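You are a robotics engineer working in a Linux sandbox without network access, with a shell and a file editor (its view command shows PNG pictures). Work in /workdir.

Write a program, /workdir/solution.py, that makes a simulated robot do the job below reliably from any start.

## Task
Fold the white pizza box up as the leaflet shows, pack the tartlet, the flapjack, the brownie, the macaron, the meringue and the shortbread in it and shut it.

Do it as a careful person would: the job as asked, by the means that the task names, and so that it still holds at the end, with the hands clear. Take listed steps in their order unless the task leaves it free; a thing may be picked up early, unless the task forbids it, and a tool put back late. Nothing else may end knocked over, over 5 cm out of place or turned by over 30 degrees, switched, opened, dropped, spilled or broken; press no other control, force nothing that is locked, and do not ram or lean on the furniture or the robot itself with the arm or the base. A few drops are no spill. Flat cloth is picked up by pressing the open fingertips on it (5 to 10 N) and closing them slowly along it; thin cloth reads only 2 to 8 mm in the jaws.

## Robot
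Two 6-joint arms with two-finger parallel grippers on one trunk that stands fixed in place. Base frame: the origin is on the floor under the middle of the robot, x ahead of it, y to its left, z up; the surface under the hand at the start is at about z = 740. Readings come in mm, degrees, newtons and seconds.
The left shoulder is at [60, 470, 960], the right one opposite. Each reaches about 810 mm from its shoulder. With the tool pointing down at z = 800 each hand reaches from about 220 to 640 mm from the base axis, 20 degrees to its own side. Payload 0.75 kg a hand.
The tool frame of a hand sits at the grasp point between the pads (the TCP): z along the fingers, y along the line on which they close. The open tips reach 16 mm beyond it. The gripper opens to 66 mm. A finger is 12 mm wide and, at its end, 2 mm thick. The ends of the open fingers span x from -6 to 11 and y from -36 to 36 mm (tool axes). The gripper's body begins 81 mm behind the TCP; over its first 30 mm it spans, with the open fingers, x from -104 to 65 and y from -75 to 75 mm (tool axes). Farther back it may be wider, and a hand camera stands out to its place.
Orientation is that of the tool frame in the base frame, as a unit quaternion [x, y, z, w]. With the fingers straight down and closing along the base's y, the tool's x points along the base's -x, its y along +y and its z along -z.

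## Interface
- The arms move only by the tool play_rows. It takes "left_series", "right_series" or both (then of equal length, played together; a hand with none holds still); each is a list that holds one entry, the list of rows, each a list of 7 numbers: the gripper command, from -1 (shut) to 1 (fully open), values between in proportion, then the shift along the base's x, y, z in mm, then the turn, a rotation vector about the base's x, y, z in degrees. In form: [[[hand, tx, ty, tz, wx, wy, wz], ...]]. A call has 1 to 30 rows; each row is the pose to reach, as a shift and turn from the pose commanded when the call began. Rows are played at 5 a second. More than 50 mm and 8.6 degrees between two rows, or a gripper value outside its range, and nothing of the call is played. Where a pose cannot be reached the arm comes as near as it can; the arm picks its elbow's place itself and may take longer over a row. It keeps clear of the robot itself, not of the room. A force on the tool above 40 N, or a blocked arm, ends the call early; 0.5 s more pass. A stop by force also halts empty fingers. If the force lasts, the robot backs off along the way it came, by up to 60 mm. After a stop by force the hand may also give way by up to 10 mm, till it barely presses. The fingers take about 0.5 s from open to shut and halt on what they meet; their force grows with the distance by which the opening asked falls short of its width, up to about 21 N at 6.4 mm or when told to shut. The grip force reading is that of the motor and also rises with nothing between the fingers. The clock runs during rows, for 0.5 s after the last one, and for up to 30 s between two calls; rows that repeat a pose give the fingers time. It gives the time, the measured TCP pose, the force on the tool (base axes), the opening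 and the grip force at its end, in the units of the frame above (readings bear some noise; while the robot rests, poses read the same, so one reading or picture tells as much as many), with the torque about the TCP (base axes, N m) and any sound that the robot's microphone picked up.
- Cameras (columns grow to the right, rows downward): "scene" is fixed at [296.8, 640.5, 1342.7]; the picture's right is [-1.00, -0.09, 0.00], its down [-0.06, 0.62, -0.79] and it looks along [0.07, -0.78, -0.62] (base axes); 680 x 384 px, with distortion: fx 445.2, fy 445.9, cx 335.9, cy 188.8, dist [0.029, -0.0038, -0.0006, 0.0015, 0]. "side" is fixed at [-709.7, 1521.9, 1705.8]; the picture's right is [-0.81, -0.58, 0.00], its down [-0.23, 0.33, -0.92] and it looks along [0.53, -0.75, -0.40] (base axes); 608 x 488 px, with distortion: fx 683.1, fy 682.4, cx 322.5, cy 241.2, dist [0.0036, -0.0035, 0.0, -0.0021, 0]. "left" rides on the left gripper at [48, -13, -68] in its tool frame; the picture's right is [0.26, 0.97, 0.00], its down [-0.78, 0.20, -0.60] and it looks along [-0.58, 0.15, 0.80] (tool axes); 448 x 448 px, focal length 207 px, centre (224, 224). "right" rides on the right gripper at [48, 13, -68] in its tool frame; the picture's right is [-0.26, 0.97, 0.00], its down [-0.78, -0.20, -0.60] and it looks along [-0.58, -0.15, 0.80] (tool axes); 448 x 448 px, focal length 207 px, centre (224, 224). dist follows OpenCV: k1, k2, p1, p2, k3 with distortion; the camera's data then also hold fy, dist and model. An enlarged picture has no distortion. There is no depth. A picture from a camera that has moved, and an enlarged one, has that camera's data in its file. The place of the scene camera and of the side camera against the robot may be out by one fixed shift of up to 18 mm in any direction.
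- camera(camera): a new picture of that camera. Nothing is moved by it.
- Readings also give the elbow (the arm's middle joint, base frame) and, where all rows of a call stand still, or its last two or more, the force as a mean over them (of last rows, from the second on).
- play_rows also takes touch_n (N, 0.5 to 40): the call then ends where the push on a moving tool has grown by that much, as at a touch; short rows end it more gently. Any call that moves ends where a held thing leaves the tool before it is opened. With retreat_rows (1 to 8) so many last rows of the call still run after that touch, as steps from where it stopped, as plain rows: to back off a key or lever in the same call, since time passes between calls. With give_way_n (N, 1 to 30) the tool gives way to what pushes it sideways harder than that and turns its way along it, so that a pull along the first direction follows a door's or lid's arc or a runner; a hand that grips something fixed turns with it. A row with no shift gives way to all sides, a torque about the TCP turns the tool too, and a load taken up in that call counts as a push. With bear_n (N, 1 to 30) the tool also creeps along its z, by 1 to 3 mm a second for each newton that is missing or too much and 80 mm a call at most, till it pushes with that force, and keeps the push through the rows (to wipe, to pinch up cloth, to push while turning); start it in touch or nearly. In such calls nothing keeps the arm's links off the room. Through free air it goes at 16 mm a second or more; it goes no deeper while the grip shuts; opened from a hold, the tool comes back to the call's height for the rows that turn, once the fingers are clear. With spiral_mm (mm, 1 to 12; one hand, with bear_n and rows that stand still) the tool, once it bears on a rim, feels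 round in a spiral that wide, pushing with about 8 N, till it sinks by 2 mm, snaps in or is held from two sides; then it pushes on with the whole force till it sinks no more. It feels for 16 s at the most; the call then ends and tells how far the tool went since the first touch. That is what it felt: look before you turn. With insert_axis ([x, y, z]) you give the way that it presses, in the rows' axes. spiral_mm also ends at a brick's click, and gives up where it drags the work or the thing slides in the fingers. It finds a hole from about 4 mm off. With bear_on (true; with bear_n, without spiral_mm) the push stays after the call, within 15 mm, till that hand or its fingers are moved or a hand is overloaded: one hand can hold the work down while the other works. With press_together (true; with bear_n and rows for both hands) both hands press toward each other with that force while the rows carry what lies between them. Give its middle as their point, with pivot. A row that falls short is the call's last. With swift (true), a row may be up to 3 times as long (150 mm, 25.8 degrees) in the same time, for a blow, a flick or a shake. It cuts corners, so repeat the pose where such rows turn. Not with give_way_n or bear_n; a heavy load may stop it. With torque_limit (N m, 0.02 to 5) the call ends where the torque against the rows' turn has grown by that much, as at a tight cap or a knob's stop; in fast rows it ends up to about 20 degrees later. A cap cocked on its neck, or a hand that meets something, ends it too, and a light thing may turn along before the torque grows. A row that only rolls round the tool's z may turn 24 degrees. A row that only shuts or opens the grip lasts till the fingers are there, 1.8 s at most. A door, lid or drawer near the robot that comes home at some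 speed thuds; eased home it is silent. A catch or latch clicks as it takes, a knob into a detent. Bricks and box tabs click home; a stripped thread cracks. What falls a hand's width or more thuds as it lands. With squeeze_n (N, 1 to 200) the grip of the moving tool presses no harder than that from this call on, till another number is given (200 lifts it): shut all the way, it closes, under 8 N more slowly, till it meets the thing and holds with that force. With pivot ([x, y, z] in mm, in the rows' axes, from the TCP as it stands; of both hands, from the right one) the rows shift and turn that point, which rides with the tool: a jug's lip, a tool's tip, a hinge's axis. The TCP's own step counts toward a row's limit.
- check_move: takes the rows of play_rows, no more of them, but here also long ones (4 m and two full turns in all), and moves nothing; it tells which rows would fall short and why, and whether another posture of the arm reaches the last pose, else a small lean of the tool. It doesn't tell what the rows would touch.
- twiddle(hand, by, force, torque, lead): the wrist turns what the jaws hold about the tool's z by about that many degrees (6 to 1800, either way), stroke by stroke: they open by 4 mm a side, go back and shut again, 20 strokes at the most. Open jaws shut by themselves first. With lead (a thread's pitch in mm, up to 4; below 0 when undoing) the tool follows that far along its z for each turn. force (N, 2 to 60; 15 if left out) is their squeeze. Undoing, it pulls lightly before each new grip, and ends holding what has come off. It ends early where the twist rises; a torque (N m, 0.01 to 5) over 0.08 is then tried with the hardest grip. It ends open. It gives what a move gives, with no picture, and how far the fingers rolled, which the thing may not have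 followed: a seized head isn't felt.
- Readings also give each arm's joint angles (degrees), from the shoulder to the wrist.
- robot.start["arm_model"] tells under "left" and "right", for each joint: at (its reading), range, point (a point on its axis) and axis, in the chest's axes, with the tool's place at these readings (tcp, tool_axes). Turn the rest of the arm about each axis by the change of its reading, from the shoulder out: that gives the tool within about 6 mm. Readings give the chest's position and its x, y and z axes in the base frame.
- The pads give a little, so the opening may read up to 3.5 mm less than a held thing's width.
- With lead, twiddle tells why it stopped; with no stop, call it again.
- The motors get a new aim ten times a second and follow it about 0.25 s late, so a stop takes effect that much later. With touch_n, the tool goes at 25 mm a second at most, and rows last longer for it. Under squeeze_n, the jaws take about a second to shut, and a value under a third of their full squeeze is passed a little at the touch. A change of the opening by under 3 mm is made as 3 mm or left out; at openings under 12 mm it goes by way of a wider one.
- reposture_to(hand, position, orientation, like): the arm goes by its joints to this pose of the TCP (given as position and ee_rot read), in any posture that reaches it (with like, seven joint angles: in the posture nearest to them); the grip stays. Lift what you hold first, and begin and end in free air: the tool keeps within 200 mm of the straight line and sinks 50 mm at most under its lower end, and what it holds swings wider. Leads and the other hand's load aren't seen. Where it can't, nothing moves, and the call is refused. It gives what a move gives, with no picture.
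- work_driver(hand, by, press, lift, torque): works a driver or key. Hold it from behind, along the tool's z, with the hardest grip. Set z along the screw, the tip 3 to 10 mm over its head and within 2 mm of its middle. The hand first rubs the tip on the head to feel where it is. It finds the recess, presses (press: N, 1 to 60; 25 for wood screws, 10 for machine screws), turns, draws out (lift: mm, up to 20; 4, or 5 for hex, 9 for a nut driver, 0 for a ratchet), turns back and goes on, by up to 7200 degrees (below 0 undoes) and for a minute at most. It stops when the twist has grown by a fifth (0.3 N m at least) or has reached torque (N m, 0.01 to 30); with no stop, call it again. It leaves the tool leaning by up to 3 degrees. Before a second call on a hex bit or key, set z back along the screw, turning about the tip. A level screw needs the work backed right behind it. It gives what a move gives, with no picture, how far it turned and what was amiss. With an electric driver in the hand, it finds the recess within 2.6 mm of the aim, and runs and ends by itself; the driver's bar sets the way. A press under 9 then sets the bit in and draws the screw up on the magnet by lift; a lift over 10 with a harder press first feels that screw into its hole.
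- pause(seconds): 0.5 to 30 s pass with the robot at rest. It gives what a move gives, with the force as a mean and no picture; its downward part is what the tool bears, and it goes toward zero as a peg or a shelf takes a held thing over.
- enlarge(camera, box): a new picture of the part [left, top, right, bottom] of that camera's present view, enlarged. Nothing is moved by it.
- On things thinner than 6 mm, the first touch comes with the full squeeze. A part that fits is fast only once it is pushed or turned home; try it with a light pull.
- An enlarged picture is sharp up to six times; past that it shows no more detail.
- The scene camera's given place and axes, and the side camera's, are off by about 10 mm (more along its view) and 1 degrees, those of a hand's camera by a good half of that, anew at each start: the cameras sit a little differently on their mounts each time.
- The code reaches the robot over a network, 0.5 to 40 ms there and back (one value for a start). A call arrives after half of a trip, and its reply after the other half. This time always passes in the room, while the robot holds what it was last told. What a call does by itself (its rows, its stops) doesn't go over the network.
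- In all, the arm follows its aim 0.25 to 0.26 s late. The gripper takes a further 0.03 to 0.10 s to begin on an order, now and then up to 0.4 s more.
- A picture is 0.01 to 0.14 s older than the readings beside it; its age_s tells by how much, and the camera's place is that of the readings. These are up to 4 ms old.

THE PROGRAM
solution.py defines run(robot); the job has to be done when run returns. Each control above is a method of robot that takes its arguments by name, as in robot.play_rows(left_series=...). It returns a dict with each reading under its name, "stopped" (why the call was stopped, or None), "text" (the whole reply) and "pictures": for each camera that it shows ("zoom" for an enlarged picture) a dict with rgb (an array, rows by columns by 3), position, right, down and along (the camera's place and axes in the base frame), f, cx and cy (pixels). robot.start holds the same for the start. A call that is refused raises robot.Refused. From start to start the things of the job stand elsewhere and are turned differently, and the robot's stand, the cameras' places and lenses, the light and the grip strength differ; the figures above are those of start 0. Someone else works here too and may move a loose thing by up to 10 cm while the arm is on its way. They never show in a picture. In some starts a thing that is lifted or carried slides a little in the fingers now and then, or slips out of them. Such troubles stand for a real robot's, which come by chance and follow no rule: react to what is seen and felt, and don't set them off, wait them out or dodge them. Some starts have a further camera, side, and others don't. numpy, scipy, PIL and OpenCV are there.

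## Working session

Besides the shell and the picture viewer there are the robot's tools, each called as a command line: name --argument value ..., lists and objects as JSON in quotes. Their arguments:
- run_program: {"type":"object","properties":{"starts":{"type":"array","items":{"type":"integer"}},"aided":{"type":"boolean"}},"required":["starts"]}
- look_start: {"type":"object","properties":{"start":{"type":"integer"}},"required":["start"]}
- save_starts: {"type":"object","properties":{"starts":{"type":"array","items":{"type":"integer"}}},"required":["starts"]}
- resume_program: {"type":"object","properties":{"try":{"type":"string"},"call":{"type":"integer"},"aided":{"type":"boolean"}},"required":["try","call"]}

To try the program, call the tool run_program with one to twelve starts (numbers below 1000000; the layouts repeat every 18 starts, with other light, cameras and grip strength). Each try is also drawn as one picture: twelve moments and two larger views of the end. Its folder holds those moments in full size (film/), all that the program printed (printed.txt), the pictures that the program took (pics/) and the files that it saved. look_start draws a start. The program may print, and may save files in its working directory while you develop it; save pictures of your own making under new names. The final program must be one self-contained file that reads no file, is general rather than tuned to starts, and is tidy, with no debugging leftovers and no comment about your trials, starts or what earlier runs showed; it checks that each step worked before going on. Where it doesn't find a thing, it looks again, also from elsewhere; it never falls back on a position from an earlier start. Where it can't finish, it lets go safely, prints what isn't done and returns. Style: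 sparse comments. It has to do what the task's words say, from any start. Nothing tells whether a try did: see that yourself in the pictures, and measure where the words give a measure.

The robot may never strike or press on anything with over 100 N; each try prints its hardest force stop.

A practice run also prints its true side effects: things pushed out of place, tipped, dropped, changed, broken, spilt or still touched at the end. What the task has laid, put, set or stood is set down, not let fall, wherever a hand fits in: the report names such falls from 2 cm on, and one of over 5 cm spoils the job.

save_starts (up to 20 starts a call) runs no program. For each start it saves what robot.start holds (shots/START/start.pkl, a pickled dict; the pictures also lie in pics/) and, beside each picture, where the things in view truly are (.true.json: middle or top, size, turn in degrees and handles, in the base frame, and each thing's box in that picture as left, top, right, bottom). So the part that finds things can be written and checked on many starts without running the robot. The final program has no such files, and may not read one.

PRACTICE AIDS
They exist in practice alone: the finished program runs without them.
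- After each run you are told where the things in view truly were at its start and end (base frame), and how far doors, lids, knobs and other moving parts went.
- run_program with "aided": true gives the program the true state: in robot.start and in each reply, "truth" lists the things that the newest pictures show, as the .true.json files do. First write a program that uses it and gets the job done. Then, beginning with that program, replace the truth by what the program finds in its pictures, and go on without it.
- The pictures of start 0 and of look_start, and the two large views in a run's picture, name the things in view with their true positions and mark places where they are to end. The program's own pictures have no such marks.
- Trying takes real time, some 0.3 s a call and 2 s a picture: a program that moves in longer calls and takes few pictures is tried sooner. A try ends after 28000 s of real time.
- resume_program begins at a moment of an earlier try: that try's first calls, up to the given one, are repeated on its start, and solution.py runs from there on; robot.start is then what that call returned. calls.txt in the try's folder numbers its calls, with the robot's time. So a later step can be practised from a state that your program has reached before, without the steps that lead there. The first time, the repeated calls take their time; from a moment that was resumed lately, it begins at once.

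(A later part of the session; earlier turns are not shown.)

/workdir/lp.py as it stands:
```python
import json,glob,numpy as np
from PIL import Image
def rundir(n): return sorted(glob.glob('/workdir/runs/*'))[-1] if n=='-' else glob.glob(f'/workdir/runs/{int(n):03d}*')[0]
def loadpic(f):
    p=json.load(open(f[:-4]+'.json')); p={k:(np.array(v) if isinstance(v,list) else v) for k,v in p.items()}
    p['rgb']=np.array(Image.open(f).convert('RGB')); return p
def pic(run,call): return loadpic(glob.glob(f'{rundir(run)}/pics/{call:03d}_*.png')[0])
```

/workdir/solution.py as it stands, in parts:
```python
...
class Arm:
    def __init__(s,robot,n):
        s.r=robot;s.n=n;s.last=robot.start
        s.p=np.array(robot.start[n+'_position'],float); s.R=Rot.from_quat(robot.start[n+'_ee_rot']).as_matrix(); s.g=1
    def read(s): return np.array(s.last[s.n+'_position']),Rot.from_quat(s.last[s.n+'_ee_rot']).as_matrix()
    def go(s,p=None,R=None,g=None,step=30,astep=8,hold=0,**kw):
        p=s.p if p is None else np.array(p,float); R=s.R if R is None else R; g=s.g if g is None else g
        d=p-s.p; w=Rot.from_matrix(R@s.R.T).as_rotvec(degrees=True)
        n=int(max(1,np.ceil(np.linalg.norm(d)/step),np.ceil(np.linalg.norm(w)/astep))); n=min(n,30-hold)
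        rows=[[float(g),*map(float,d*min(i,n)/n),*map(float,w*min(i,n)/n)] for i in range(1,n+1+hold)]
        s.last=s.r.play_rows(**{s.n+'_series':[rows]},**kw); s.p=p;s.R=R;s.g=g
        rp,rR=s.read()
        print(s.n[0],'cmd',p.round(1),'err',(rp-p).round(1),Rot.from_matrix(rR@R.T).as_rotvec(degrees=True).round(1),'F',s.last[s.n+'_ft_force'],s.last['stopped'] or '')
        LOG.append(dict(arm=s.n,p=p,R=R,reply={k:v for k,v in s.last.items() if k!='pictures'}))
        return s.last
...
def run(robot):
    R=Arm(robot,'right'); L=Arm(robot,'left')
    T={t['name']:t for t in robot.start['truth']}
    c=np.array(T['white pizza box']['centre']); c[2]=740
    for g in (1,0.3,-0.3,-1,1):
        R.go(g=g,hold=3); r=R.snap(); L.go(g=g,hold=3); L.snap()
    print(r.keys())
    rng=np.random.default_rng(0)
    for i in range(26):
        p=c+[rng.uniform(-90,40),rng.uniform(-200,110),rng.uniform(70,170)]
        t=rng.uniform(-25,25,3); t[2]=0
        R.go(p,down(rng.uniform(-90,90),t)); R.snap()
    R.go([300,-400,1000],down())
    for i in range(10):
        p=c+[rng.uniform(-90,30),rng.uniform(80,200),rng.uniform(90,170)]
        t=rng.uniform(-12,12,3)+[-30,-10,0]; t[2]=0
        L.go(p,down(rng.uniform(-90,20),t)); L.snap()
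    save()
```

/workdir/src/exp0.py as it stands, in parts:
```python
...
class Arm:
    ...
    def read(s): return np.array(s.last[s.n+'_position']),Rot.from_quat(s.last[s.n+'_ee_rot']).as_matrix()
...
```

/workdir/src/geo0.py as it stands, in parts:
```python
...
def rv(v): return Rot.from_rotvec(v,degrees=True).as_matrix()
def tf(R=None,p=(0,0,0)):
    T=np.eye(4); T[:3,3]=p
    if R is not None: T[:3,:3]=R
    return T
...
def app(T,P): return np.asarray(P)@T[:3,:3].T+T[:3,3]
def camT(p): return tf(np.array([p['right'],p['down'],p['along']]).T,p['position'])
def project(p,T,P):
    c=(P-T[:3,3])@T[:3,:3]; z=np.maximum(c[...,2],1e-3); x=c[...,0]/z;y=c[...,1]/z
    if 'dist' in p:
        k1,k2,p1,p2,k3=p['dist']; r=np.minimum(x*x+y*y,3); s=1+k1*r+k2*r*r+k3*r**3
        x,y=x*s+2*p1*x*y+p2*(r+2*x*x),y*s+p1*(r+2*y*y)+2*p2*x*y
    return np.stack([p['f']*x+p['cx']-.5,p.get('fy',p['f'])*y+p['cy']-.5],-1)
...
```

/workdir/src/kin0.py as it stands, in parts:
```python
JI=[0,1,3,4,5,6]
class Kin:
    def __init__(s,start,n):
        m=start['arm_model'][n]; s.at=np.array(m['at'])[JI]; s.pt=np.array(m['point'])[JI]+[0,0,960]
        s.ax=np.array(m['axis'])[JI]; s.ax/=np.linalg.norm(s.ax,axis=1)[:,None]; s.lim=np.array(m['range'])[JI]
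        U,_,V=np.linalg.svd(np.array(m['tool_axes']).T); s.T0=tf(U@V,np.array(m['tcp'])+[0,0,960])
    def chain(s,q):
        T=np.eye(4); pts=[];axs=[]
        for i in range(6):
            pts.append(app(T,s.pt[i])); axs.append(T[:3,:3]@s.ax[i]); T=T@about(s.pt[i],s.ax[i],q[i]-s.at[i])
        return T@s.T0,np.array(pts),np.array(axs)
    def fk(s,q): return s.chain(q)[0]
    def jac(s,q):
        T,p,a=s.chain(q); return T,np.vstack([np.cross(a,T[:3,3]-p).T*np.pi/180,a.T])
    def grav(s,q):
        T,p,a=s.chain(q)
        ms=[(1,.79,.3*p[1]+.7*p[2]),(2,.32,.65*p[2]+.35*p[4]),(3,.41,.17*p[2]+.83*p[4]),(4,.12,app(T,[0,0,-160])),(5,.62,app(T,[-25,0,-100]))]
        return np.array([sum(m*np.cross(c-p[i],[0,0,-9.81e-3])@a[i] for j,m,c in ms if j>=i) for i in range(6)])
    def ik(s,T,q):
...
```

```bash
cd /workdir; cat > an3.py <<'E'
exec(open('src/geo0.py').read()); exec(open('src/kin0.py').read())
import pickle,copy; from scipy.optimize import least_squares
np.set_printoptions(suppress=True,linewidth=160)
S=pickle.load(open('shots/0/start.pkl','rb')); D=pickle.load(open('fit5.pkl','rb'))
for n in ('right','left'):
  K=Kin(S,n); d=[x for x in D if x['arm']==n and x['info']['inl']>.85*x['info']['n']][4:]
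  for x in d: x['q6']=np.array(x['q'])[JI]; x['g']=K.grav(x['q6']); x['F0']=K.fk(x['q6']); x['L']=np.linalg.cholesky(np.linalg.inv(x['info']['cov']/12+np.diag([.15,.15,.15,.04,.04,.04])**2)).T
  e=1e-3
  for name,pri,pb,pl in (('offs',[3]*6+[e]*12,[e]*6,[e]*3),('comp',[3]*6+[e,1,1,2,2,2]+[e]*6,[e]*6,[e]*3),('base t',[3]*6+[e]*12,[10]*3+[e]*3,[e]*3),('base 6',[3]*6+[e]*12,[10]*3+[1]*3,[e]*3),('links',[3]*6+[e]*12,[e]*6,[10]*3),('all',[3]*6+[e,1,1,2,2,2]+[e,1,1,1,1,1],[10]*3+[1]*3,[10]*3)):
    def errs(p):
        E=[]
        for x in d:
            q=x['q6']+p[:6]+p[6:12]*x['g']+p[12:18]*np.tanh(x['g']/.03)
            F,pt,ax=K.chain(q); F=F.copy(); F[:3,3]+=p[30]*(pt[2]-pt[1])/306+p[31]*(pt[4]-pt[2])/300
            T=F@np.linalg.inv(x['F0'])@x['Tt']@tf(rv(p[21:24]),p[18:21])@np.linalg.inv(x['Tt'])@x['T0']
            T=tf(None,p[24:27]+K.pt[1])@tf(rv(p[27:30]))@tf(None,-K.pt[1])@T
            E.append(np.r_[T[:3,3]-x['T'][:3,3],Rot.from_matrix(T[:3,:3]@x['T'][:3,:3].T).as_rotvec(degrees=True)])
        return np.array(E)
    pr=np.array(pri+[6]*3+[1]*3+pb+pl)
    f=lambda p:np.r_[np.concatenate([x['L']@e for x,e in zip(d,errs(p))]),p/pr]
    o=least_squares(f,np.zeros(33),x_scale=pr); E=errs(o.x)
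    print(n,name,'cost',round(o.cost,1),len(d)*6,'med',np.median(abs(E),0).round(2)); print('   ',o.x[:6].round(2),o.x[6:18].round(2) if name in('comp','all') else '','mount',o.x[18:24].round(1),'base',o.x[24:30].round(1),o.x[30:32].round(1))
E
python3 an3.py
```

```text
right offs cost 1965.6 156 med [1.74 1.01 0.96 0.17 0.3  0.13]
    [ 1.91 -0.77  1.17 -3.88 -3.01  2.27]  mount [ 0.6  3.  -3.9 -0.2  0.   0.4] base [-0.  0.  0. -0. -0.  0.] [-0. -0.]
right comp cost 1497.6 156 med [1.81 0.91 0.97 0.21 0.26 0.11]
    [ 1.94 -1.35  1.3  -3.91 -2.89  2.67] [ 0.    0.09 -0.04  1.03 -0.19 -1.14 -0.   -0.    0.    0.   -0.    0.  ] mount [ 0.2  2.9 -3.6 -0.2 -0.1  0.1] base [-0.  0.  0. -0. -0.  0.] [ 0. -0.]
right base t cost 779.0 156 med [1.19 0.57 0.94 0.08 0.15 0.08]
    [ 1.   -0.34  0.48 -4.11 -2.83  1.18]  mount [-0.2  2.5 -4.6 -0.3  0.1  0.8] base [-7.   6.  -0.8 -0.  -0.   0. ] [-0. -0.]
right base 6 cost 551.4 156 med [1.1  0.54 0.59 0.09 0.14 0.06]
    [ 0.97 -0.22  0.44 -3.85 -2.78  1.53]  mount [-0.4  2.3 -4.7 -0.4  0.2  0.4] base [-7.1  5.5 -1.5 -0.3 -0.3  0.1] [-0. -0.]
right links cost 1770.0 156 med [1.57 0.84 0.86 0.17 0.27 0.12]
    [ 1.94 -0.26  0.6  -3.9  -2.94  2.61]  mount [ 0.6  3.  -4.6 -0.2  0.   0.2] base [-0.  0.  0. -0. -0.  0.] [-1.  -2.4]
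right all cost 468.4 156 med [1.16 0.54 0.57 0.07 0.11 0.06]
    [ 0.98 -0.62  0.45 -3.9  -2.66  1.73] [-0.    0.04  0.02  0.29  0.31  0.75  0.   -0.07  0.05  0.03 -0.06 -0.01] mount [-0.5  2.3 -5.  -0.4  0.1  0.3] base [-5.6  6.2 -2.5 -0.2 -0.3  0.1] [-0.5 -0.7]
left offs cost 360.9 60 med [1.14 0.69 0.72 0.11 0.16 0.09]
    [ 0.64  0.41  0.13 -0.64 -2.08  3.03]  mount [ 2.7 -1.4 -8.5 -0.4 -0.4 -0.4] base [-0.  0. -0.  0. -0. -0.] [-0. -0.]
left comp cost 353.6 60 med [1.17 0.65 0.7  0.12 0.16 0.08]
    [ 0.64  0.59 -0.28 -0.63 -2.05  3.08] [ 0.   -0.02  0.11 -0.11 -0.17 -1.51  0.    0.   -0.    0.   -0.   -0.  ] mount [ 2.7 -1.4 -8.5 -0.4 -0.4 -0.4] base [-0. -0. -0.  0. -0. -0.] [-0. -0.]
left base t cost 172.4 60 med [0.78 0.15 0.4  0.05 0.13 0.11]
    [-0.19  0.37 -0.02 -0.5  -2.02  2.52]  mount [ 2.  -1.1 -7.  -0.3 -0.1 -0.1] base [-9.2 -3.7 -0.4  0.  -0.   0. ] [-0. -0.]
left base 6 cost 123.6 60 med [0.53 0.28 0.4  0.07 0.14 0.06]
    [ 0.2   1.43 -0.27 -0.16 -2.14  2.67]  mount [ 2.2 -1.2 -7.  -0.2 -0.  -0.4] base [-6.1 -0.6  1.2 -0.2 -1.  -0. ] [-0. -0.]
left links cost 321.4 60 med [0.85 0.45 0.84 0.1  0.12 0.11]
    [ 0.64  0.62 -0.29 -0.64 -2.06  3.16]  mount [ 2.2 -1.9 -8.  -0.5 -0.3 -0.3] base [-0. -0.  0.  0. -0. -0.] [-1.4 -1.2]
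left all cost 112.2 60 med [0.49 0.24 0.34 0.05 0.17 0.06]
    [ 0.17  0.1   1.15 -0.14 -1.87  2.68] [-0.    0.06 -0.36 -0.1  -0.16 -0.7  -0.    0.01  0.13 -0.01 -0.21  0.02] mount [ 2.6 -1.2 -9.  -0.2 -0.  -0.4] base [-2.5 -6.4 -0.9  0.3 -0.7 -0. ] [-2.4 -3.2]
```

```bash
cd /workdir; cat > an4.py <<'E'
exec(open('src/geo0.py').read()); exec(open('src/kin0.py').read())
import pickle
np.set_printoptions(suppress=True,linewidth=200,precision=2)
S=pickle.load(open('shots/0/start.pkl','rb')); L=pickle.load(open('runs/005_start0/log.pkl','rb'))
for n in ('right','left'):
    K=Kin(S,n); prev=None
    for l in [l for l in L if l['arm']==n][4:]:
        q=np.array(l['reply'][n+'_joint angles'])[JI]; T=tf(l['R'],l['p']); qc,e=K.ik(T,q)
        if prev is not None:
            d=l['p']-prev[:3,3]; w=Rot.from_matrix(l['R']@prev[:3,:3].T).as_rotvec(degrees=True)
            qb,_=K.ik(tf(rv(-.1*w)@l['R'],l['p']-.1*d),qc)
            print(n[0],' '.join(f'{a:6.2f}{"+" if b>0 else "-"}' for a,b in zip(q-qc,qc-qb)),K.grav(q)[1:5],(qc-qb).round(1))
        prev=T
E
python3 an4.py
```

```text
r  -0.07-  -1.12+   1.12-   1.07-   0.01-  -0.28- [ 7.36  2.78  0.15 -0.15] [-2.1  4.2 -2.  -2.6 -0.3 -2.9]
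r   0.51+   0.70-  -0.64+  -3.16-   1.34-   3.16+ [5.28 3.15 0.1  0.26] [ 2.9 -2.3  3.1 -6.6 -7.3 17.9]
r   0.96-  -0.81+   0.88-  -1.35-   0.15+   2.05- [5.29 3.12 0.14 0.08] [-1.2  0.5 -0.8 -0.9  2.1 -0.6]
r  -0.95+  -0.30+  -0.11-   1.70-   1.89+  -1.06- [ 5.59  3.11 -0.12  0.17] [  2.6   1.1  -1.2  -0.5   0.9 -14.1]
r  -0.53+  -1.06+   1.56-   0.74-  -0.62+  -1.16+ [6.37 3.26 0.21 0.19] [ 0.1  1.4 -2.1 -1.6  1.9  9. ]
r   0.51-  -0.21-   0.08+  -0.87+   0.02-   1.11- [ 4.95  3.16 -0.06  0.21] [-2.1 -1.3  2.1  5.1 -0.1 -1.8]
r   1.00-  -1.31+   0.47+  -1.78+  -0.28-   2.13+ [ 5.15  2.79 -0.01  0.18] [-0.6  0.8  0.   0.3 -1.1  3.2]
r   0.26+  -0.98+   1.80-  -2.82-  -0.27-   3.03+ [6.36 2.88 0.09 0.3 ] [ 1.7  1.4 -1.9 -3.3 -0.6  3.3]
r   0.24+  -0.51+   1.08-  -0.83-   0.21+  -0.04+ [ 7.52  2.88  0.3  -0.26] [ 0.9  2.4 -3.6 -0.4  5.7  1. ]
r   0.62-   0.72+   0.86-  -0.81+  -0.11+   0.51- [ 7.16  2.86  0.2  -0.32] [-2.4  0.3 -0.9  0.7  2.5 -3. ]
r  -0.71+  -0.73+   1.30-   0.73+   0.09-  -0.27- [ 7.21  3.28 -0.16  0.21] [  0.1   1.7  -1.2   6.4  -1.3 -13.4]
r  -0.89+  -0.48+   1.33-   1.58-   0.12+  -0.52- [ 8.19  3.5  -0.17  0.2 ] [ 0.1  1.  -2.1 -1.2  1.3 -2.1]
r  -0.51-   0.68-  -0.63+   2.65+   2.29-  -2.49- [ 5.52  3.13 -0.15  0.32] [-0.2 -2.4  3.9  2.2 -3.4 -5.1]
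r  -0.19-   0.11+   0.31-   0.96-   1.48+   0.57- [ 7.45  3.01 -0.37 -0.3 ] [-2.4  4.3 -7.  -1.4  7.4 -1. ]
r   0.07+  -0.83+   1.74-  -0.62-  -0.70+  -0.56+ [ 8.86  3.29  0.18 -0.2 ] [  2.4   9.4 -16.4  -0.1  11.7  14.8]
r   0.93-   1.16-  -0.68+  -0.62-   0.98-  -0.18+ [ 7.1   2.96  0.26 -0.33] [-0.5 -1.8  2.5 -1.1 -0.2  4.1]
r  -0.26-   0.06+  -0.15-   1.13-   1.74+  -0.16- [ 6.94  3.03 -0.15 -0.18] [ -1.8   2.5  -3.1  -0.2   4.  -16.5]
r  -0.24+  -0.09-   0.15+  -0.36+  -0.18-   0.05+ [ 4.85  2.63 -0.1   0.04] [ 2.2 -2.2  4.1  2.  -5.7 10.1]
r  -0.88+  -0.33+   0.35-   1.87-   1.25-  -1.15- [ 7.03  2.94 -0.01  0.02] [ 0.7  0.9 -0.8 -3.9 -1.5 -7.5]
r   0.25-   0.25-   0.32+  -0.01+  -0.08-  -0.50+ [ 6.13  2.89 -0.09  0.06] [-0.6 -1.8  2.7  2.9 -2.2  5.4]
r   0.28+  -0.49+   0.98-  -0.80-   0.38+   0.07+ [ 6.64  3.04  0.29 -0.2 ] [ 2.   2.5 -4.3 -2.   5.2  7.8]
r   0.03-  -0.45-   0.14+   1.33-  -0.12-  -0.68- [6.99 3.26 0.25 0.01] [ -0.5  -0.2   0.6  -0.9  -0.9 -11. ]
r  -0.16+  -0.64+   0.79-  -0.55+   0.10+  -0.55+ [ 7.57  3.15  0.16 -0.22] [ 0.3  0.5 -1.   2.6  1.2  5. ]
r  -0.52-   0.79-  -0.83+   1.30+   1.95-  -1.05- [ 5.29  3.28 -0.18  0.22] [ -3.4  -1.1   2.1   7.1  -2.4 -16.5]
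r  -0.39-  -0.17+   0.42-   0.35+   2.10-  -0.62- [ 6.32  2.94 -0.27  0.07] [-0.6  1.7 -0.9  2.3 -0.2 -2.8]
r   0.20-  -0.76+   1.30-  -0.84+  -0.63+   0.17+ [ 7.24  3.3  -0.12 -0.01] [-0.3  0.7 -1.8  2.1  2.5 11.3]
r  -0.25-  -0.14-  -0.49+   0.99-   0.08+  -0.31- [2.72 3.59 0.03 0.15] [-1.1 -5.5  3.  -2.2  1.  -5. ]
l  -0.24+  -0.32+   1.36-   0.93+  -0.22-  -0.59- [ 8.17  3.68 -0.03  0.46] [ 0.1  3.6 -2.2  6.  -4.5 -8. ]
l  -0.61+  -1.17+   3.58-   1.35-  -1.96+  -1.10+ [9.6  3.95 0.08 0.48] [ 0.2  3.3 -6.3 -1.5  3.4  0.9]
l  -0.37+   1.61-  -0.44+   0.30+  -0.16-  -0.63+ [8.18 3.73 0.08 0.43] [ 0.1 -2.   2.6  0.6 -0.3  0.9]
l  -0.34+  -0.47+   1.63-   0.35-  -0.73+  -0.59+ [8.84 3.76 0.21 0.34] [ 0.2  1.4 -2.1 -1.1  1.4  1.3]
l  -0.18+  -0.39+   0.77+  -0.92+  -0.42-   0.14+ [9.03 3.69 0.2  0.36] [ 0.   0.5  0.   0.1 -1.1  1.5]
l  -0.22-   1.86-  -0.86+   2.14-   1.05+  -1.53- [ 8.68  3.77 -0.03  0.4 ] [-0.5 -0.9  0.6 -0.2  0.6 -9.2]
l   0.07-  -0.53+   1.83-   0.60+  -0.89-  -0.81+ [ 9.34  3.86 -0.13  0.38] [-0.6  0.9 -0.3  3.2 -1.4  4.7]
l   0.13+   1.43-   0.44+   0.35-  -0.60-  -0.54+ [ 8.93  3.79 -0.06  0.4 ] [ 0.5 -0.7  1.  -0.3 -0.8  1.5]
l   0.14-  -1.00+   2.46-   0.24-  -1.57+  -0.42+ [8.93 3.66 0.01 0.28] [-0.1  0.7 -0.9 -1.2  2.1  0.7]
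l  -0.07-   1.06+   0.92-   0.93+   0.28+  -0.60- [ 9.02  3.83 -0.26  0.32] [-0.5  0.5 -1.2  2.9  0.6 -7.3]
```

```bash
cd /workdir; cat > src/arm0.py <<'E'
import pickle,time
np.set_printoptions(suppress=True,linewidth=200,precision=1)
LOG=[]
CAL={'right':([0.97,-0.22,0.44,-3.85,-2.78,1.53],[-7.1,5.5,-1.5,-.3,-.3,.1]),'left':([0.2,1.43,-0.27,-0.16,-2.14,2.67],[-6.1,-.6,1.2,-.2,-1,0])}
def rvec(R): return Rot.from_matrix(R).as_rotvec(degrees=True)
def down(yaw=0,tilt=(0,0,0)): return rv(tilt)@rv([0,0,yaw])@np.diag([-1.,1,-1])
def lerp(A,B,t): return tf(rv(t*rvec(B[:3,:3]@A[:3,:3].T))@A[:3,:3],A[:3,3]+t*(B[:3,3]-A[:3,3]))
class W: last=None
class Arm:
    def __init__(s,robot,n,start0=None):
        s.r=robot;s.n=n;W.last=robot.start; s.K=Kin(START0,n)
        s.off=np.array(CAL[n][0]); b=CAL[n][1]; s.B=tf(None,b[:3]+s.K.pt[1])@tf(rv(b[3:]))@tf(None,-s.K.pt[1])
        s.cmd=s.read(); s.g=2*robot.start[n+'_width']/66-1; s.qt=s.q(); s.bias=np.zeros(6); s.goal=s.true()
    def read(s): return tf(Rot.from_quat(W.last[s.n+'_ee_rot']).as_matrix(),W.last[s.n+'_position'])
    def q(s): return s.K.ik(s.read(),np.array(W.last[s.n+'_joint angles'])[JI])[0]
    def true(s): return s.B@s.K.fk(s.q()+s.off)
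    def solve(s,T,q):
        q,e=s.K.ik(np.linalg.inv(s.B)@T,q+s.off)
        if e>1: print('UNREACHABLE',s.n,round(e,1))
        return q-s.off
    def rows(s,Ts,gs=None,bias=None):
        rows=[]; q=s.qt; b0=s.bias; b1=b0 if bias is None else bias
        for i,T in enumerate(Ts):
            q=s.solve(T,q); C=s.K.fk(q+b0+(b1-b0)*(i+1)/len(Ts))
            if gs is not None: s.g=float(np.clip(gs[i],-1,1))
            rows.append([s.g,*map(float,C[:3,3]-s.cmd[:3,3]),*map(float,rvec(C[:3,:3]@s.cmd[:3,:3].T))])
        s.cmd=C; s.qt=q; s.goal=Ts[-1]; s.bias=b1
        return rows
    def play(s,Ts,gs=None,bias=None,tag='',**kw):
        rows=s.rows(Ts,gs,bias)
        W.last=s.r.play_rows(**{s.n+'_series':[rows]},**kw); s.report(tag)
        return W.last
    def report(s,tag=''):
        T=s.true(); G=s.goal; tip=[0,0,16]
        print(f"{W.last['time']:.1f}",s.n[0],tag,'tip',app(np.linalg.inv(BOX),app(T,tip)),'err',BOX[:3,:3].T@(app(T,tip)-app(G,tip)),rvec(T[:3,:3]@G[:3,:3].T),'F',np.array(W.last[s.n+'_ft_force']),'w',W.last[s.n+'_width'],W.last[s.n+'_finger_force'],W.last['stopped'] or '',W.last.get('sound',''))
        LOG.append(dict(arm=s.n,cmd=s.cmd,goal=G,qt=s.qt,bias=s.bias,reply={k:v for k,v in W.last.items() if k!='pictures'}))
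    def go(s,T,g=None,step=30,astep=8,hold=0,keep=False,**kw):
        A=s.goal; n=int(max(1,np.ceil(np.linalg.norm(T[:3,3]-A[:3,3])/step),np.ceil(np.linalg.norm(rvec(T[:3,:3]@A[:3,:3].T))/astep*1.15)))
        Ts=[lerp(A,T,min(i,n)/n) for i in range(1,n+1+hold)]
        while Ts:
            s.play(Ts[:30],None if g is None else [g]*30,bias=None if keep else np.zeros(6),**kw); Ts=Ts[30:]
    def settle(s,n=2,gain=1):
        for _ in range(n): s.play([s.goal]*2,bias=s.bias+gain*(s.qt-s.q()),tag='settle')
def tipT(P,R,y=0):
    R=BOX[:3,:3]@R; return tf(R,app(BOX,P)-R@[0,y,16])
def zoom(robot,P,half=110,cam='scene'):
    p=START0['pictures'][cam]; P=app(BOX,P); u,v=project(p,camT(p),P); h=half*p['f']/np.linalg.norm(P-p['position']); H,Wd=p['rgb'].shape[:2]; w=h*Wd/H
    r=robot.enlarge(camera=cam,box=[int(max(0,u-w)),int(max(0,v-h)),int(min(Wd,u+w)),int(min(H,v+h))]); angles(r); return r
def angles(r):
    T=r.get('truth') or []
    print('   ',{t['name'][16:]:t['now'] for t in T if 'now' in t and abs(t['now'])>.5},[(t['centre'],t['yaw'],t['tilt']) for t in T if t['name']=='white pizza box'])
def save(): pickle.dump(LOG,open('log.pkl','wb'))
BOX=tf(rv([0,0,-174.6]),[452.2,-228.2,740])
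E
python3 - <<'E'
import numpy as np,pickle
print(np.load('/workdir/truepose.npy')[0]*[1,1,180/np.pi])
s=pickle.load(open('/workdir/shots/0/start.pkl','rb'))
d={'arm_model':s['arm_model'],'pictures':{c:{k:(v.tolist() if isinstance(v,np.ndarray) else v) for k,v in s['pictures'][c].items() if k!='rgb'} for c in ('scene','side')}}
open('/workdir/src/start0.py','w').write('START0='+repr(d)+"\nSTART0['pictures']['scene']['rgb']=np.zeros((384,680));START0['pictures']['side']['rgb']=np.zeros((488,608))\n")
E
cat > mk0.sh <<'E'
cat src/geo0.py src/kin0.py src/start0.py src/arm0.py - > solution.py
E
sh mk0.sh <<'E'
def run(robot):
    R=Arm(robot,'right')
    R.go(tipT([60,0,40],down(90)),g=-1)
    for i in range(3): R.play([R.goal]*3,tag='hold')
    R.settle(4)
    for d in ([0,0,-10],[10,0,0],[-10,0,0],[0,10,0],[0,-10,0],[0,0,5]):
        R.go(tf(None,BOX[:3,:3]@d)@R.goal,keep=True,step=5); R.settle(2)
    R.go(tipT([60,0,10],down(90)),step=5);R.settle(2)
    for z in (6,4,2,0,-3,-6,-10,-15,-20,-10,0,5,10):
        R.go(tipT([60,0,z],down(90)),keep=True,hold=1,tag=f'z{z}')
    R.go(tipT([60,0,25],down(90)),step=5)
    R.go(tipT([60,0,-15],down(90)),step=4,touch_n=3,tag='touch'); print(W.last['text'])
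    W.last=robot.play_rows(right_series=[[[-1,0,0,0,0,0,0]]*3]); R.report('stay')
    W.last=robot.play_rows(right_series=[[[-1,0,0,10,0,0,0]]*3]); R.report('up10')
    W.last=robot.play_rows(right_series=[[[-1,0,0,10,0,0,0]]*3]); R.report('up10')
    print(robot.check_move(right_series=[[[-1,0,0,10,0,0,0],[-1,700,0,10,0,0,0]]]))
    save()
E
```

```text
[ 452.07258355 -227.95225055 -174.58794645]
```

run_program --starts '[0]'

```text
start 0: the program ran to its end; ended at 51 s after 48 calls; force stops 1, the hardest at 42 N; side effects: none; picture: runs/006_start0/film.png
truly, at the start (base frame, mm): white pizza box middle [452.0, -228.0, 741.0], turned -175.0 degrees; tartlet middle [434.0, 248.0, 753.0], turned -114.0 degrees; white pizza box inside top [452.0, -230.0, 743.0], turned -175.0 degrees; flapjack middle [395.0, 176.0, 753.0], turned -30.0 degrees; brownie middle [510.0, 208.0, 754.0], turned -123.0 degrees; macaron middle [471.0, 135.0, 754.0], turned -111.0 degrees; meringue middle [586.0, 167.0, 754.0], turned -25.0 degrees; shortbread middle [547.0, 95.0, 752.0], turned -32.0 degrees; white pizza box right front ear middle [315.0, -108.0, 741.0], turned to -0.0 degrees (shut 90.0, open 0.0); white pizza box right side middle [327.0, -240.0, 741.0], turned to 0.0 degrees (shut 90.0, open 0.0); white pizza box front wall middle [440.0, -98.0, 741.0], turned to -0.0 degrees (shut 90.0, open 0.0); small baking tray middle [490.0, 171.0, 744.0], turned -118.0 degrees; white pizza box wall top middle [437.0, -70.0, 741.0], turned to 0.0 degrees (shut 90.0, open 0.0); white pizza box inner wall middle [435.0, -44.0, 741.0], turned to 0.0 degrees (shut 90.0, open 0.0); white pizza box right back ear middle [339.0, -369.0, 741.0], turned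 to 0.0 degrees (shut 90.0, open 0.0); white pizza box left front ear middle [564.0, -84.0, 741.0], turned to -0.0 degrees (shut 90.0, open 0.0)
truly, at the end (base frame, mm): white pizza box middle [453.0, -228.0, 741.0], turned -175.0 degrees; tartlet middle [434.0, 248.0, 753.0], turned -114.0 degrees; white pizza box inside top [453.0, -229.0, 743.0], turned -175.0 degrees; flapjack middle [395.0, 176.0, 753.0], turned -30.0 degrees; brownie middle [510.0, 208.0, 754.0], turned -123.0 degrees; macaron middle [471.0, 135.0, 754.0], turned -111.0 degrees; meringue middle [586.0, 167.0, 754.0], turned -25.0 degrees; shortbread middle [547.0, 95.0, 752.0], turned -32.0 degrees; white pizza box right side middle [328.0, -240.0, 742.0], turned to 0.1 degrees (shut 90.0, open 0.0); white pizza box right back ear middle [340.0, -369.0, 742.0], turned to 0.1 degrees (shut 90.0, open 0.0); white pizza box back wall middle [465.0, -358.0, 742.0], turned to 0.0 degrees (shut 90.0, open 0.0); white pizza box front wall middle [441.0, -98.0, 742.0], turned to 0.0 degrees (shut 90.0, open 0.0); white pizza box right front ear middle [316.0, -108.0, 742.0], turned to 0.0 degrees (shut 90.0, open 0.0); white pizza box wall top middle [438.0, -70.0, 742.0], turned to -0.0 degrees (shut 90.0, open 0.0); white pizza box left side middle [578.0, -216.0, 742.0], turned to 0.0 degrees (shut 90.0, open 0.0); white pizza box inner wall middle [436.0, -44.0, 742.0], turned to -0.0 degrees (shut 90.0, open 0.0)
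truly, parts that move: white pizza box right front ear turns from 90 (shut) to 0 (open) degrees: -0 at the start, -0 to -0 on the way, 0 at the end; white pizza box right side turns from 90 (shut) to 0 (open) degrees: 0 at the start, 0 to 0.1 on the way, 0.1 at the end; white pizza box front wall turns from 90 (shut) to 0 (open) degrees: -0 at the start, -0 to -0 on the way, 0 at the end; white pizza box wall top turns from 90 (shut) to 0 (open) degrees: 0 at the start, 0 to 0 on the way, -0 at the end; white pizza box inner wall turns from 90 (shut) to 0 (open) degrees: 0 at the start, 0 to 0 on the way, -0 at the end; white pizza box right back ear turns from 90 (shut) to 0 (open) degrees: 0 at the start, 0 to 0.1 on the way, 0.1 at the end; white pizza box left front ear turns from 90 (shut) to 0 (open) degrees: -0 at the start, -0 to -0 on the way, -0 at the end; white pizza box back wall turns from 90 (shut) to 0 (open) degrees: -0 at the start, -0 to 0.1 on the way, 0 at the end
rr [ 2.2 -2.  12.9] [0.3 0.2 0.6] F [-10.7  -6.6  31.4] w 0.0 14.8  
38.8 r z-15 tip [61.5 -2.3  3.2] err [ 1.5 -2.3 18.2] [0.4 0.1 0.6] F [0.4 0.3 0.5] w 0.0 0.0 stopped in row 2 (right hand): the force on the tool passed its limit at 42 N (the readings are from after the stop); the commanded pose is now the measured one 
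39.8 r z-20 tip [60.9 -2.6  3.2] err [ 0.9 -2.6 23.2] [0.5 0.  0.6] F [-2.6 -1.9  6.3] w 0.0 0.2  
40.7 r z-10 tip [63.8 -1.   3.1] err [ 3.8 -1.  13.1] [0.  0.7 0.5] F [ 0.2  0.9 -1.3] w 0.0 0.1  
41.6 r z0 tip [64.9  0.1 10.9] err [ 4.9  0.1 10.9] [-0.3  1.1  0.6] F [ 0.8  0.  -2.1] w 0.0 0.1  
42.6 r z5 tip [65.   0.  15.8] err [ 5.   0.  10.8] [-0.3  1.   0.5] F [ 0.1  0.6 -2.1] w 0.0 0.1  
43.5 r z10 tip [65.1 -1.  21.3] err [ 5.1 -1.  11.3] [-0.   1.1  0.5] F [ 2.   1.  -0.6] w 0.0 0.1  
44.6 r  tip [64.4  2.6 41.8] err [ 4.4  2.6 16.8] [-1.4  0.5  0.1] F [ 0.4  0.  -1.7] w 0.0 0.1  
47.2 r touch tip [56.7 -2.3 14.7] err [-3.3 -2.3 29.7] [-0.3 -1.1  0.1] F [1.3 0.1 1. ] w 0.0 0.0  
time: 47.2
left_position: [324.1, 140.6, 1008.1]
left_ee_rot: [0.002, 1.0, 0.01, -0.009]
left_ft_force: [0.0, 0.0, -0.4]
left_torque: [0.0, 0.01, -0.01]
left_width: 65.9
left_finger_force: 0.0
left_joint angles: [51.2, 13.7, 0.0, 82.0, 0.2, 85.8, 50.9]
left_elbow: [141.0, 369.9, 1237.0]
right_position: [394.5, -238.0, 771.9]
right_ee_rot: [0.687, 0.727, -0.011, -0.023]
right_ft_force: [1.3, 0.1, 1.0]
right_torque: [-0.03, 0.03, -0.02]
right_width: 0.0
right_finger_force: 0.0
right_joint angles: [33.7, 30.8, 0.0, 105.2, 3.1, 45.8, 118.2]
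right_elbow: [229.9, -356.0, 1187.1]
right joints allow a turn about the tool's z of: [50.0, -290.0]
chest position: [-0.0, 0.1, 960.0]
chest axes: [[1.0, 0.0, 0.0], [0.0, 1.0, 0.0], [0.0, 0.0, 1.0]]
stops so far: 1, the hardest at 42 N
48.3 r stay tip [56.9 -2.3 14.5] err [-3.1 -2.3 29.5] [-0.3 -1.1  0.1] F [-0.1 -0.1  1.2] w 0.0 0.0  
49.5 r up10 tip [61.   0.3 14.3] err [ 1.   0.3 29.3] [-1.  -0.2  0.2] F [ 1.6  0.1 -2. ] w 0.0 0.0  
50.6 r up10 tip [61.3  0.3 24.4] err [ 1.3  0.3 39.4] [-1.1 -0.2  0.1] F [ 1.9  1.9 -1.9] w 0.0 0.0  
{'stopped': None, 'text': 'right hand would fall short: row 2 (row 2: joint 2 at its end (1 is at the shoulder); short by 485.0 mm and 0.0 degrees; no clear posture reaches the last pose from here)', 'right hand would fall short': 'row 2 (row 2: joint 2 at its end (1 is at the shoulder); short by 485.0 mm and 0.0 degrees; no clear posture reaches the last pose from here)', 'pictures': {}}
```

```bash
cd /workdir; head -48 $(ls -d runs/* | tail -1)/printed.txt
```

```text
3.2 r  tip [60.7 -0.4 46.5] err [ 0.7 -0.4  6.5] [-1.1 -0.8  0.9] F [0.4 0.3 1.4] w 0.0 15.1  
4.3 r hold tip [61.  -0.3 46.1] err [ 1.  -0.3  6.1] [-1.  -0.6  0.7] F [0.5 0.4 1.4] w 0.0 14.6  
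5.4 r hold tip [61.3 -0.3 46.1] err [ 1.3 -0.3  6.1] [-1.1 -0.7  0.7] F [-0.2  0.6  1.5] w 0.0 14.6  
6.6 r hold tip [61.5 -0.2 45.9] err [ 1.5 -0.2  5.9] [-1.1 -0.7  0.7] F [0.  0.5 1.1] w 0.0 14.4  
7.5 r settle tip [62.4  0.2 38.6] err [ 2.4  0.2 -1.4] [-0.6  0.2 -0.4] F [-1.3 -0.6  1.4] w 0.0 14.4  
8.4 r settle tip [60.1  0.5 38.4] err [ 0.1  0.5 -1.6] [ 0.1  0.  -0. ] F [-0.7 -0.2  0.3] w 0.0 14.6  
9.4 r settle tip [60.1  0.5 38.4] err [ 0.1  0.5 -1.6] [ 0.2  0.1 -0.1] F [-0.6 -0.7  0.4] w 0.0 14.3  
10.3 r settle tip [61.   1.  38.3] err [ 1.   1.  -1.7] [ 0.1  0.4 -0.1] F [-1.4 -1.6 -0.5] w 0.0 14.7  
11.2 r  tip [59.   1.  32.8] err [-1.   1.   2.8] [-0.  0. -0.] F [-1.5 -1.1  0.4] w 0.0 14.4  
12.2 r settle tip [58.6  1.3 30.1] err [-1.4  1.3  0.1] [-0.1 -0.1 -0. ] F [-1.1  0.6  1. ] w 0.0 14.9  
13.1 r settle tip [58.7  0.2 29.8] err [-1.3  0.2 -0.2] [-0.  -0.2 -0.1] F [-1.1 -0.6  1.3] w 0.0 15.0  
14.2 r  tip [69.6  0.3 23.6] err [-0.4  0.3 -6.4] [-0.3  0.6 -0.1] F [ 2.5  1.2 -1.2] w 0.0 14.8  
15.2 r settle tip [70.2 -0.3 29. ] err [ 0.2 -0.3 -1. ] [ 0.1  0.1 -0.2] F [ 2.8  0.4 -2.1] w 0.0 14.8  
16.1 r settle tip [70.  -0.1 30.4] err [ 0.  -0.1  0.4] [-0.  -0.1 -0.1] F [ 2.1  1.4 -2.3] w 0.0 15.1  
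17.3 r  tip [66.3 -2.6 34.8] err [ 6.3 -2.6  4.8] [-0.1 -0.3  0.2] F [-1.8 -1.8  0.6] w 0.0 14.8  
18.2 r settle tip [59.4  1.2 32. ] err [-0.6  1.2  2. ] [ 0.2 -0.1 -0.1] F [-2.1 -2.2  1.7] w 0.0 14.7  
19.1 r settle tip [58.7  1.1 30.8] err [-1.3  1.1  0.8] [ 0.2 -0.1 -0.1] F [-2.5 -1.3  0.4] w 0.0 14.7  
20.3 r  tip [55.1  7.  29.8] err [-4.9 -3.  -0.2] [ 0.4 -0.3 -0. ] F [1.4 1.5 0.6] w 0.0 14.2  
21.2 r settle tip [60.5 10.7 26.3] err [ 0.5  0.7 -3.7] [-0.2  0.3  0.1] F [ 3.3  1.  -1.7] w 0.0 15.3  
22.1 r settle tip [63.1 12.3 26.5] err [ 3.1  2.3 -3.5] [-0.6  0.8  0.2] F [ 1.6  0.2 -1.2] w 0.0 14.9  
23.3 r  tip [63.4  6.8 28.2] err [ 3.4  6.8 -1.8] [-0.4  0.6 -0. ] F [-0.8 -1.  -0.9] w 0.0 14.7  
24.2 r settle tip [59.6 -0.  31.5] err [-0.4 -0.   1.5] [-0.  -0.  -0.3] F [-0.6  0.   0.3] w 0.0 14.5  
25.1 r settle tip [58.6 -1.4 31.6] err [-1.4 -1.4  1.6] [ 0.2 -0.4 -0.3] F [-1.2 -0.7 -0.2] w 0.0 14.4  
26.0 r  tip [60.  -0.9 31.6] err [ 0.  -0.9 -3.4] [ 0.   0.  -0.1] F [ 1.1  0.1 -1.3] w 0.0 15.2  
26.9 r settle tip [60.9 -0.4 33.4] err [ 0.9 -0.4 -1.6] [-0.2  0.2 -0.1] F [ 0.5  0.2 -1.6] w 0.0 14.1  
27.9 r settle tip [60.6 -0.8 35.6] err [ 0.6 -0.8  0.6] [-0.1  0.1  0.2] F [ 0.5  0.3 -1.4] w 0.0 15.0  
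29.4 r  tip [58.7  1.7 16.9] err [-1.3  1.7  6.9] [-0.9 -0.8 -0.1] F [0.9 0.3 0.4] w 0.0 14.2  
30.3 r settle tip [60.5 -1.2 10.2] err [ 0.5 -1.2  0.2] [-0.2 -0.3 -0.3] F [0.4 0.3 1.1] w 0.0 15.1  
31.2 r settle tip [62.6 -1.3  8.1] err [ 2.6 -1.3 -1.9] [-0.2  0.3  0.4] F [-1.1 -0.2  1.2] w 0.0 14.6  
32.2 r z6 tip [62.5 -1.8  5.1] err [ 2.5 -1.8 -0.9] [0.  0.1 0.5] F [-0.2 -0.3  0.7] w 0.0 14.7  
33.1 r z4 tip [62.4 -1.9  3.6] err [ 2.4 -1.9 -0.4] [0.1 0.2 0.5] F [1.  0.3 1.5] w 0.0 14.7  
34.1 r z2 tip [62.5 -1.9  3.1] err [ 2.5 -1.9  1.1] [0.  0.1 0.5] F [-0.4 -1.1  6.4] w 0.0 14.8  
35.0 r z0 tip [62.5 -1.9  3.1] err [ 2.5 -1.9  3.1] [0.1 0.2 0.5] F [-2.8 -1.8 12. ] w 0.0 14.8  
35.9 r z-3 tip [62.5 -1.9  3. ] err [ 2.5 -1.9  6. ] [0.1 0.2 0.5] F [-4.2 -4.2 17.7] w 0.0 14.5  
36.9 r z-6 tip [62.4 -1.9  3. ] err [ 2.4 -1.9  9. ] [0.2 0.2 0.5] F [-6.7 -4.5 23.1] w 0.0 15.1  
37.8 r z-10 tip [62.2 -2.   2.9] err [ 2.2 -2.  12.9] [0.3 0.2 0.6] F [-10.7  -6.6  31.4] w 0.0 14.8  
38.8 r z-15 tip [61.5 -2.3  3.2] err [ 1.5 -2.3 18.2] [0.4 0.1 0.6] F [0.4 0.3 0.5] w 0.0 0.0 stopped in row 2 (right hand): the force on the tool passed its limit at 42 N (the readings are from after the stop); the commanded pose is now the measured one 
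39.8 r z-20 tip [60.9 -2.6  3.2] err [ 0.9 -2.6 23.2] [0.5 0.  0.6] F [-2.6 -1.9  6.3] w 0.0 0.2  
40.7 r z-10 tip [63.8 -1.   3.1] err [ 3.8 -1.  13.1] [0.  0.7 0.5] F [ 0.2  0.9 -1.3] w 0.0 0.1  
41.6 r z0 tip [64.9  0.1 10.9] err [ 4.9  0.1 10.9] [-0.3  1.1  0.6] F [ 0.8  0.  -2.1] w 0.0 0.1  
42.6 r z5 tip [65.   0.  15.8] err [ 5.   0.  10.8] [-0.3  1.   0.5] F [ 0.1  0.6 -2.1] w 0.0 0.1  
43.5 r z10 tip [65.1 -1.  21.3] err [ 5.1 -1.  11.3] [-0.   1.1  0.5] F [ 2.   1.  -0.6] w 0.0 0.1  
44.6 r  tip [64.4  2.6 41.8] err [ 4.4  2.6 16.8] [-1.4  0.5  0.1] F [ 0.4  0.  -1.7] w 0.0 0.1  
47.2 r touch tip [56.7 -2.3 14.7] err [-3.3 -2.3 29.7] [-0.3 -1.1  0.1] F [1.3 0.1 1. ] w 0.0 0.0  
time: 47.2
left_position: [324.1, 140.6, 1008.1]
left_ee_rot: [0.002, 1.0, 0.01, -0.009]
left_ft_force: [0.0, 0.0, -0.4]
```

```bash
cd /workdir; cat > an5.py <<'E'
exec(open('src/geo0.py').read()); exec(open('src/kin0.py').read())
import pickle,sys
from lp import rundir
np.set_printoptions(suppress=True,linewidth=200,precision=2)
S=pickle.load(open('shots/0/start.pkl','rb')); L=pickle.load(open(rundir(sys.argv[1])+'/log.pkl','rb'))
n='right'; K=Kin(S,n); prev=None
for l in L[:37]:
    r=l['reply']; q=K.ik(tf(Rot.from_quat(r[n+'_ee_rot']).as_matrix(),r[n+'_position']),np.array(r[n+'_joint angles'])[JI])[0]; q=np.array(r[n+'_joint angles'])[JI]; qc=l['qt']+l['bias']
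    T,J=K.jac(q); tau=J[:3].T@np.array(r[n+'_ft_force'])*180/np.pi/1000+J[3:].T@np.array(r[n+'_torque'])
    if prev is not None: print(' '.join(f'{a:5.2f}/{b:4.1f}' for a,b in zip(qc-q,q-prev)),tau)
    prev=q
E
python3 an5.py 6
```

```text
-0.82/ 0.0  0.95/ 0.0 -0.14/ 0.1  1.67/ 0.1 -0.78/ 0.0 -1.25/ 0.1 [ 0.05 -0.63 -0.53  0.01 -0.08 -0.03]
-0.72/-0.1  0.95/ 0.0 -0.14/ 0.0  1.67/ 0.0 -0.78/ 0.0 -1.25/ 0.0 [ 0.27 -0.63 -0.39  0.09 -0.01 -0.03]
-0.72/ 0.0  0.95/ 0.0 -0.14/ 0.0  1.67/ 0.0 -0.78/ 0.0 -1.25/ 0.0 [ 0.21 -0.48 -0.34  0.02 -0.03 -0.05]
-1.12/-0.4  0.77/ 1.1 -0.31/ 0.0  2.18/ 1.2 -0.93/-0.6 -2.29/-0.2 [ 0.08 -0.29  0.31  0.02  0.33  0.02]
-0.94/-0.5  0.64/ 0.0 -0.44/ 0.0  1.94/ 0.7 -0.76/-0.4 -1.92/-1.4 [0.05 0.04 0.26 0.03 0.18 0.04]
-0.81/ 0.0  0.50/ 0.0 -0.61/ 0.0  1.66/ 0.1 -0.33/-0.1 -1.68/ 0.0 [-0.09 -0.05  0.24 -0.06  0.14 -0.  ]
-0.64/ 0.0  0.34/ 0.0 -0.74/ 0.0  1.33/ 0.0 -0.34/ 0.3 -1.37/ 0.0 [-0.22  0.54  0.93 -0.13  0.39  0.01]
-0.63/ 0.0  0.83/ 0.8 -0.53/ 0.0  1.75/-0.4 -0.83/-1.0 -1.58/ 0.2 [-0.02  0.18  0.7  -0.02  0.4   0.  ]
-0.43/ 0.0  0.72/ 0.4 -0.33/ 0.0  1.82/-0.1 -0.86/-0.5 -1.51/ 0.1 [ 0.46 -0.27  0.07  0.18  0.17 -0.01]
-0.36/ 0.1  0.66/ 0.0 -0.19/ 0.0  2.06/ 0.0 -0.82/-0.1 -1.73/ 0.2 [ 0.07 -0.27  0.28  0.04  0.3  -0.02]
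-0.38/ 0.7 -0.52/ 0.0  0.34/ 1.7  1.77/ 0.3 -0.98/-0.9 -1.56/ 0.5 [-0.16  0.03 -0.85 -0.09 -0.52 -0.03]
-0.37/ 0.1 -0.66/-1.1  0.37/ 0.6  1.66/ 0.0 -0.86/-0.2 -1.69/ 0.2 [-0.52  0.31 -0.7  -0.17 -0.62  0.01]
-0.45/ 0.1 -0.58/-0.2  0.24/ 0.1  1.66/-0.2 -0.80/ 0.1 -1.75/ 0.0 [-0.04  0.41 -0.63  0.01 -0.59  0.01]
-1.14/ 0.0  0.59/ 0.0 -0.78/-1.2  1.85/-0.2 -0.76/ 1.0 -2.41/ 0.0 [-0.23  0.15  0.86 -0.03  0.47  0.06]
-0.89/-1.1  1.09/ 0.8 -1.07/-0.9  1.74/ 0.4 -0.66/ 0.0 -2.14/-1.1 [-0.25 -0.13  0.9  -0.16  0.64  0.01]
-0.65/ 0.0  1.14/ 0.3 -1.01/-0.2  1.60/ 0.0 -0.70/ 0.0 -1.93/ 0.0 [0.12 0.33 1.07 0.02 0.57 0.02]
-0.89/-1.0  0.42/ 0.1 -0.01/ 0.2  1.61/ 0.0 -0.86/-0.4 -2.07/-1.1 [ 0.13 -0.54 -0.88  0.14 -0.34  0.06]
-0.85/ 0.0 -0.06/-0.1  0.12/ 0.9  1.57/-0.2 -0.66/-0.2 -1.78/-0.1 [-0.43  0.02 -1.09 -0.09 -0.76  0.04]
-0.81/ 0.0 -0.60/ 0.0  0.06/ 0.1  1.61/ 0.0 -1.18/ 0.7 -1.75/ 0.1 [-0.3   0.23 -0.35 -0.06 -0.3   0.02]
-0.27/ 0.7  0.02/ 0.0 -0.75/-0.4  1.61/ 0.0 -0.71/ 0.1 -1.31/ 0.8 [-0.1   0.51  0.62 -0.13  0.17 -0.05]
-0.27/ 0.6  0.24/ 0.0 -0.75/-0.9  1.65/ 0.0 -0.88/ 0.1 -1.65/ 0.9 [ 0.21  0.02  0.2   0.02  0.17 -0.07]
-0.38/ 0.1  0.47/-0.1 -0.63/ 0.0  1.74/ 0.0 -0.74/-0.4 -2.09/ 0.1 [ 0.05  0.31  0.6  -0.02  0.27 -0.01]
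-0.38/ 0.0 -0.27/ 0.1 -0.73/ 0.0  1.73/ 0.0 -0.49/ 0.5 -1.99/-0.1 [-0.27  0.29 -0.2  -0.04 -0.28  0.05]
-0.47/ 0.0 -0.47/-0.3 -0.57/-0.1  1.57/ 0.1 -0.58/ 0.5 -1.95/-0.2 [-0.06  0.5   0.07 -0.05 -0.18  0.01]
-0.60/ 0.0 -0.43/-0.3 -0.50/ 0.0  1.60/ 0.0 -0.73/ 0.1 -2.05/-0.1 [-0.08  0.41  0.    0.05 -0.19  0.05]
-0.29/ 0.2  1.02/ 2.4 -0.02/ 0.4  1.61/-1.6 -0.77/-3.0 -1.59/ 1.5 [-0.1  -0.33 -0.46 -0.05 -0.18 -0.01]
-0.60/ 0.0  0.99/ 1.0 -0.15/ 0.1  2.11/ 1.2 -0.67/-0.9 -2.66/-0.6 [ 0.03 -0.49 -0.38 -0.01 -0.04 -0.02]
-0.96/ 0.0  0.88/ 0.2 -0.26/ 0.0  2.18/ 0.4 -0.60/ 0.1 -2.74/-0.9 [ 0.16 -0.32  0.16  0.07  0.18  0.03]
-0.95/ 0.0  1.03/ 0.4 -0.24/ 0.0  1.99/ 0.2 -0.67/-0.5 -2.34/-0.4 [-0.05 -0.18  0.04 -0.02  0.11  0.  ]
-0.95/ 0.0  1.10/ 0.2 -0.24/ 0.0  1.99/ 0.0 -0.65/-0.3 -2.34/ 0.0 [-0.13 -0.78 -0.68 -0.05 -0.16  0.  ]
-0.95/ 0.0  1.28/ 0.1 -0.34/ 0.1  1.90/ 0.1 -0.83/-0.1 -2.25/-0.1 [-0.24 -2.31 -0.76 -0.09  0.32 -0.02]
-0.95/ 0.0  1.56/ 0.0 -0.34/ 0.0  1.90/ 0.0 -1.11/ 0.0 -2.25/ 0.0 [ 0.03 -4.07 -0.81  0.08  0.87  0.03]
-0.94/ 0.0  1.99/ 0.0 -0.35/ 0.0  1.90/ 0.0 -1.42/-0.1 -2.15/-0.1 [-0.42 -5.84 -0.82 -0.05  1.44  0.02]
-0.94/ 0.0  2.41/ 0.0 -0.36/ 0.0  1.81/ 0.1 -1.83/ 0.0 -2.16/ 0.0 [ 0.1  -7.5  -0.86  0.12  2.02 -0.02]
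-0.84/-0.1  2.98/ 0.0 -0.39/ 0.0  1.72/ 0.1 -2.28/-0.1 -1.96/-0.2 [ 0.3  -9.93 -0.54  0.22  3.01  0.01]
-0.83/ 0.0  3.70/ 0.0 -0.44/ 0.0  1.63/ 0.1 -2.85/-0.1 -1.87/-0.1 [-0.01 -0.3  -0.3   0.04 -0.09  0.02]
```

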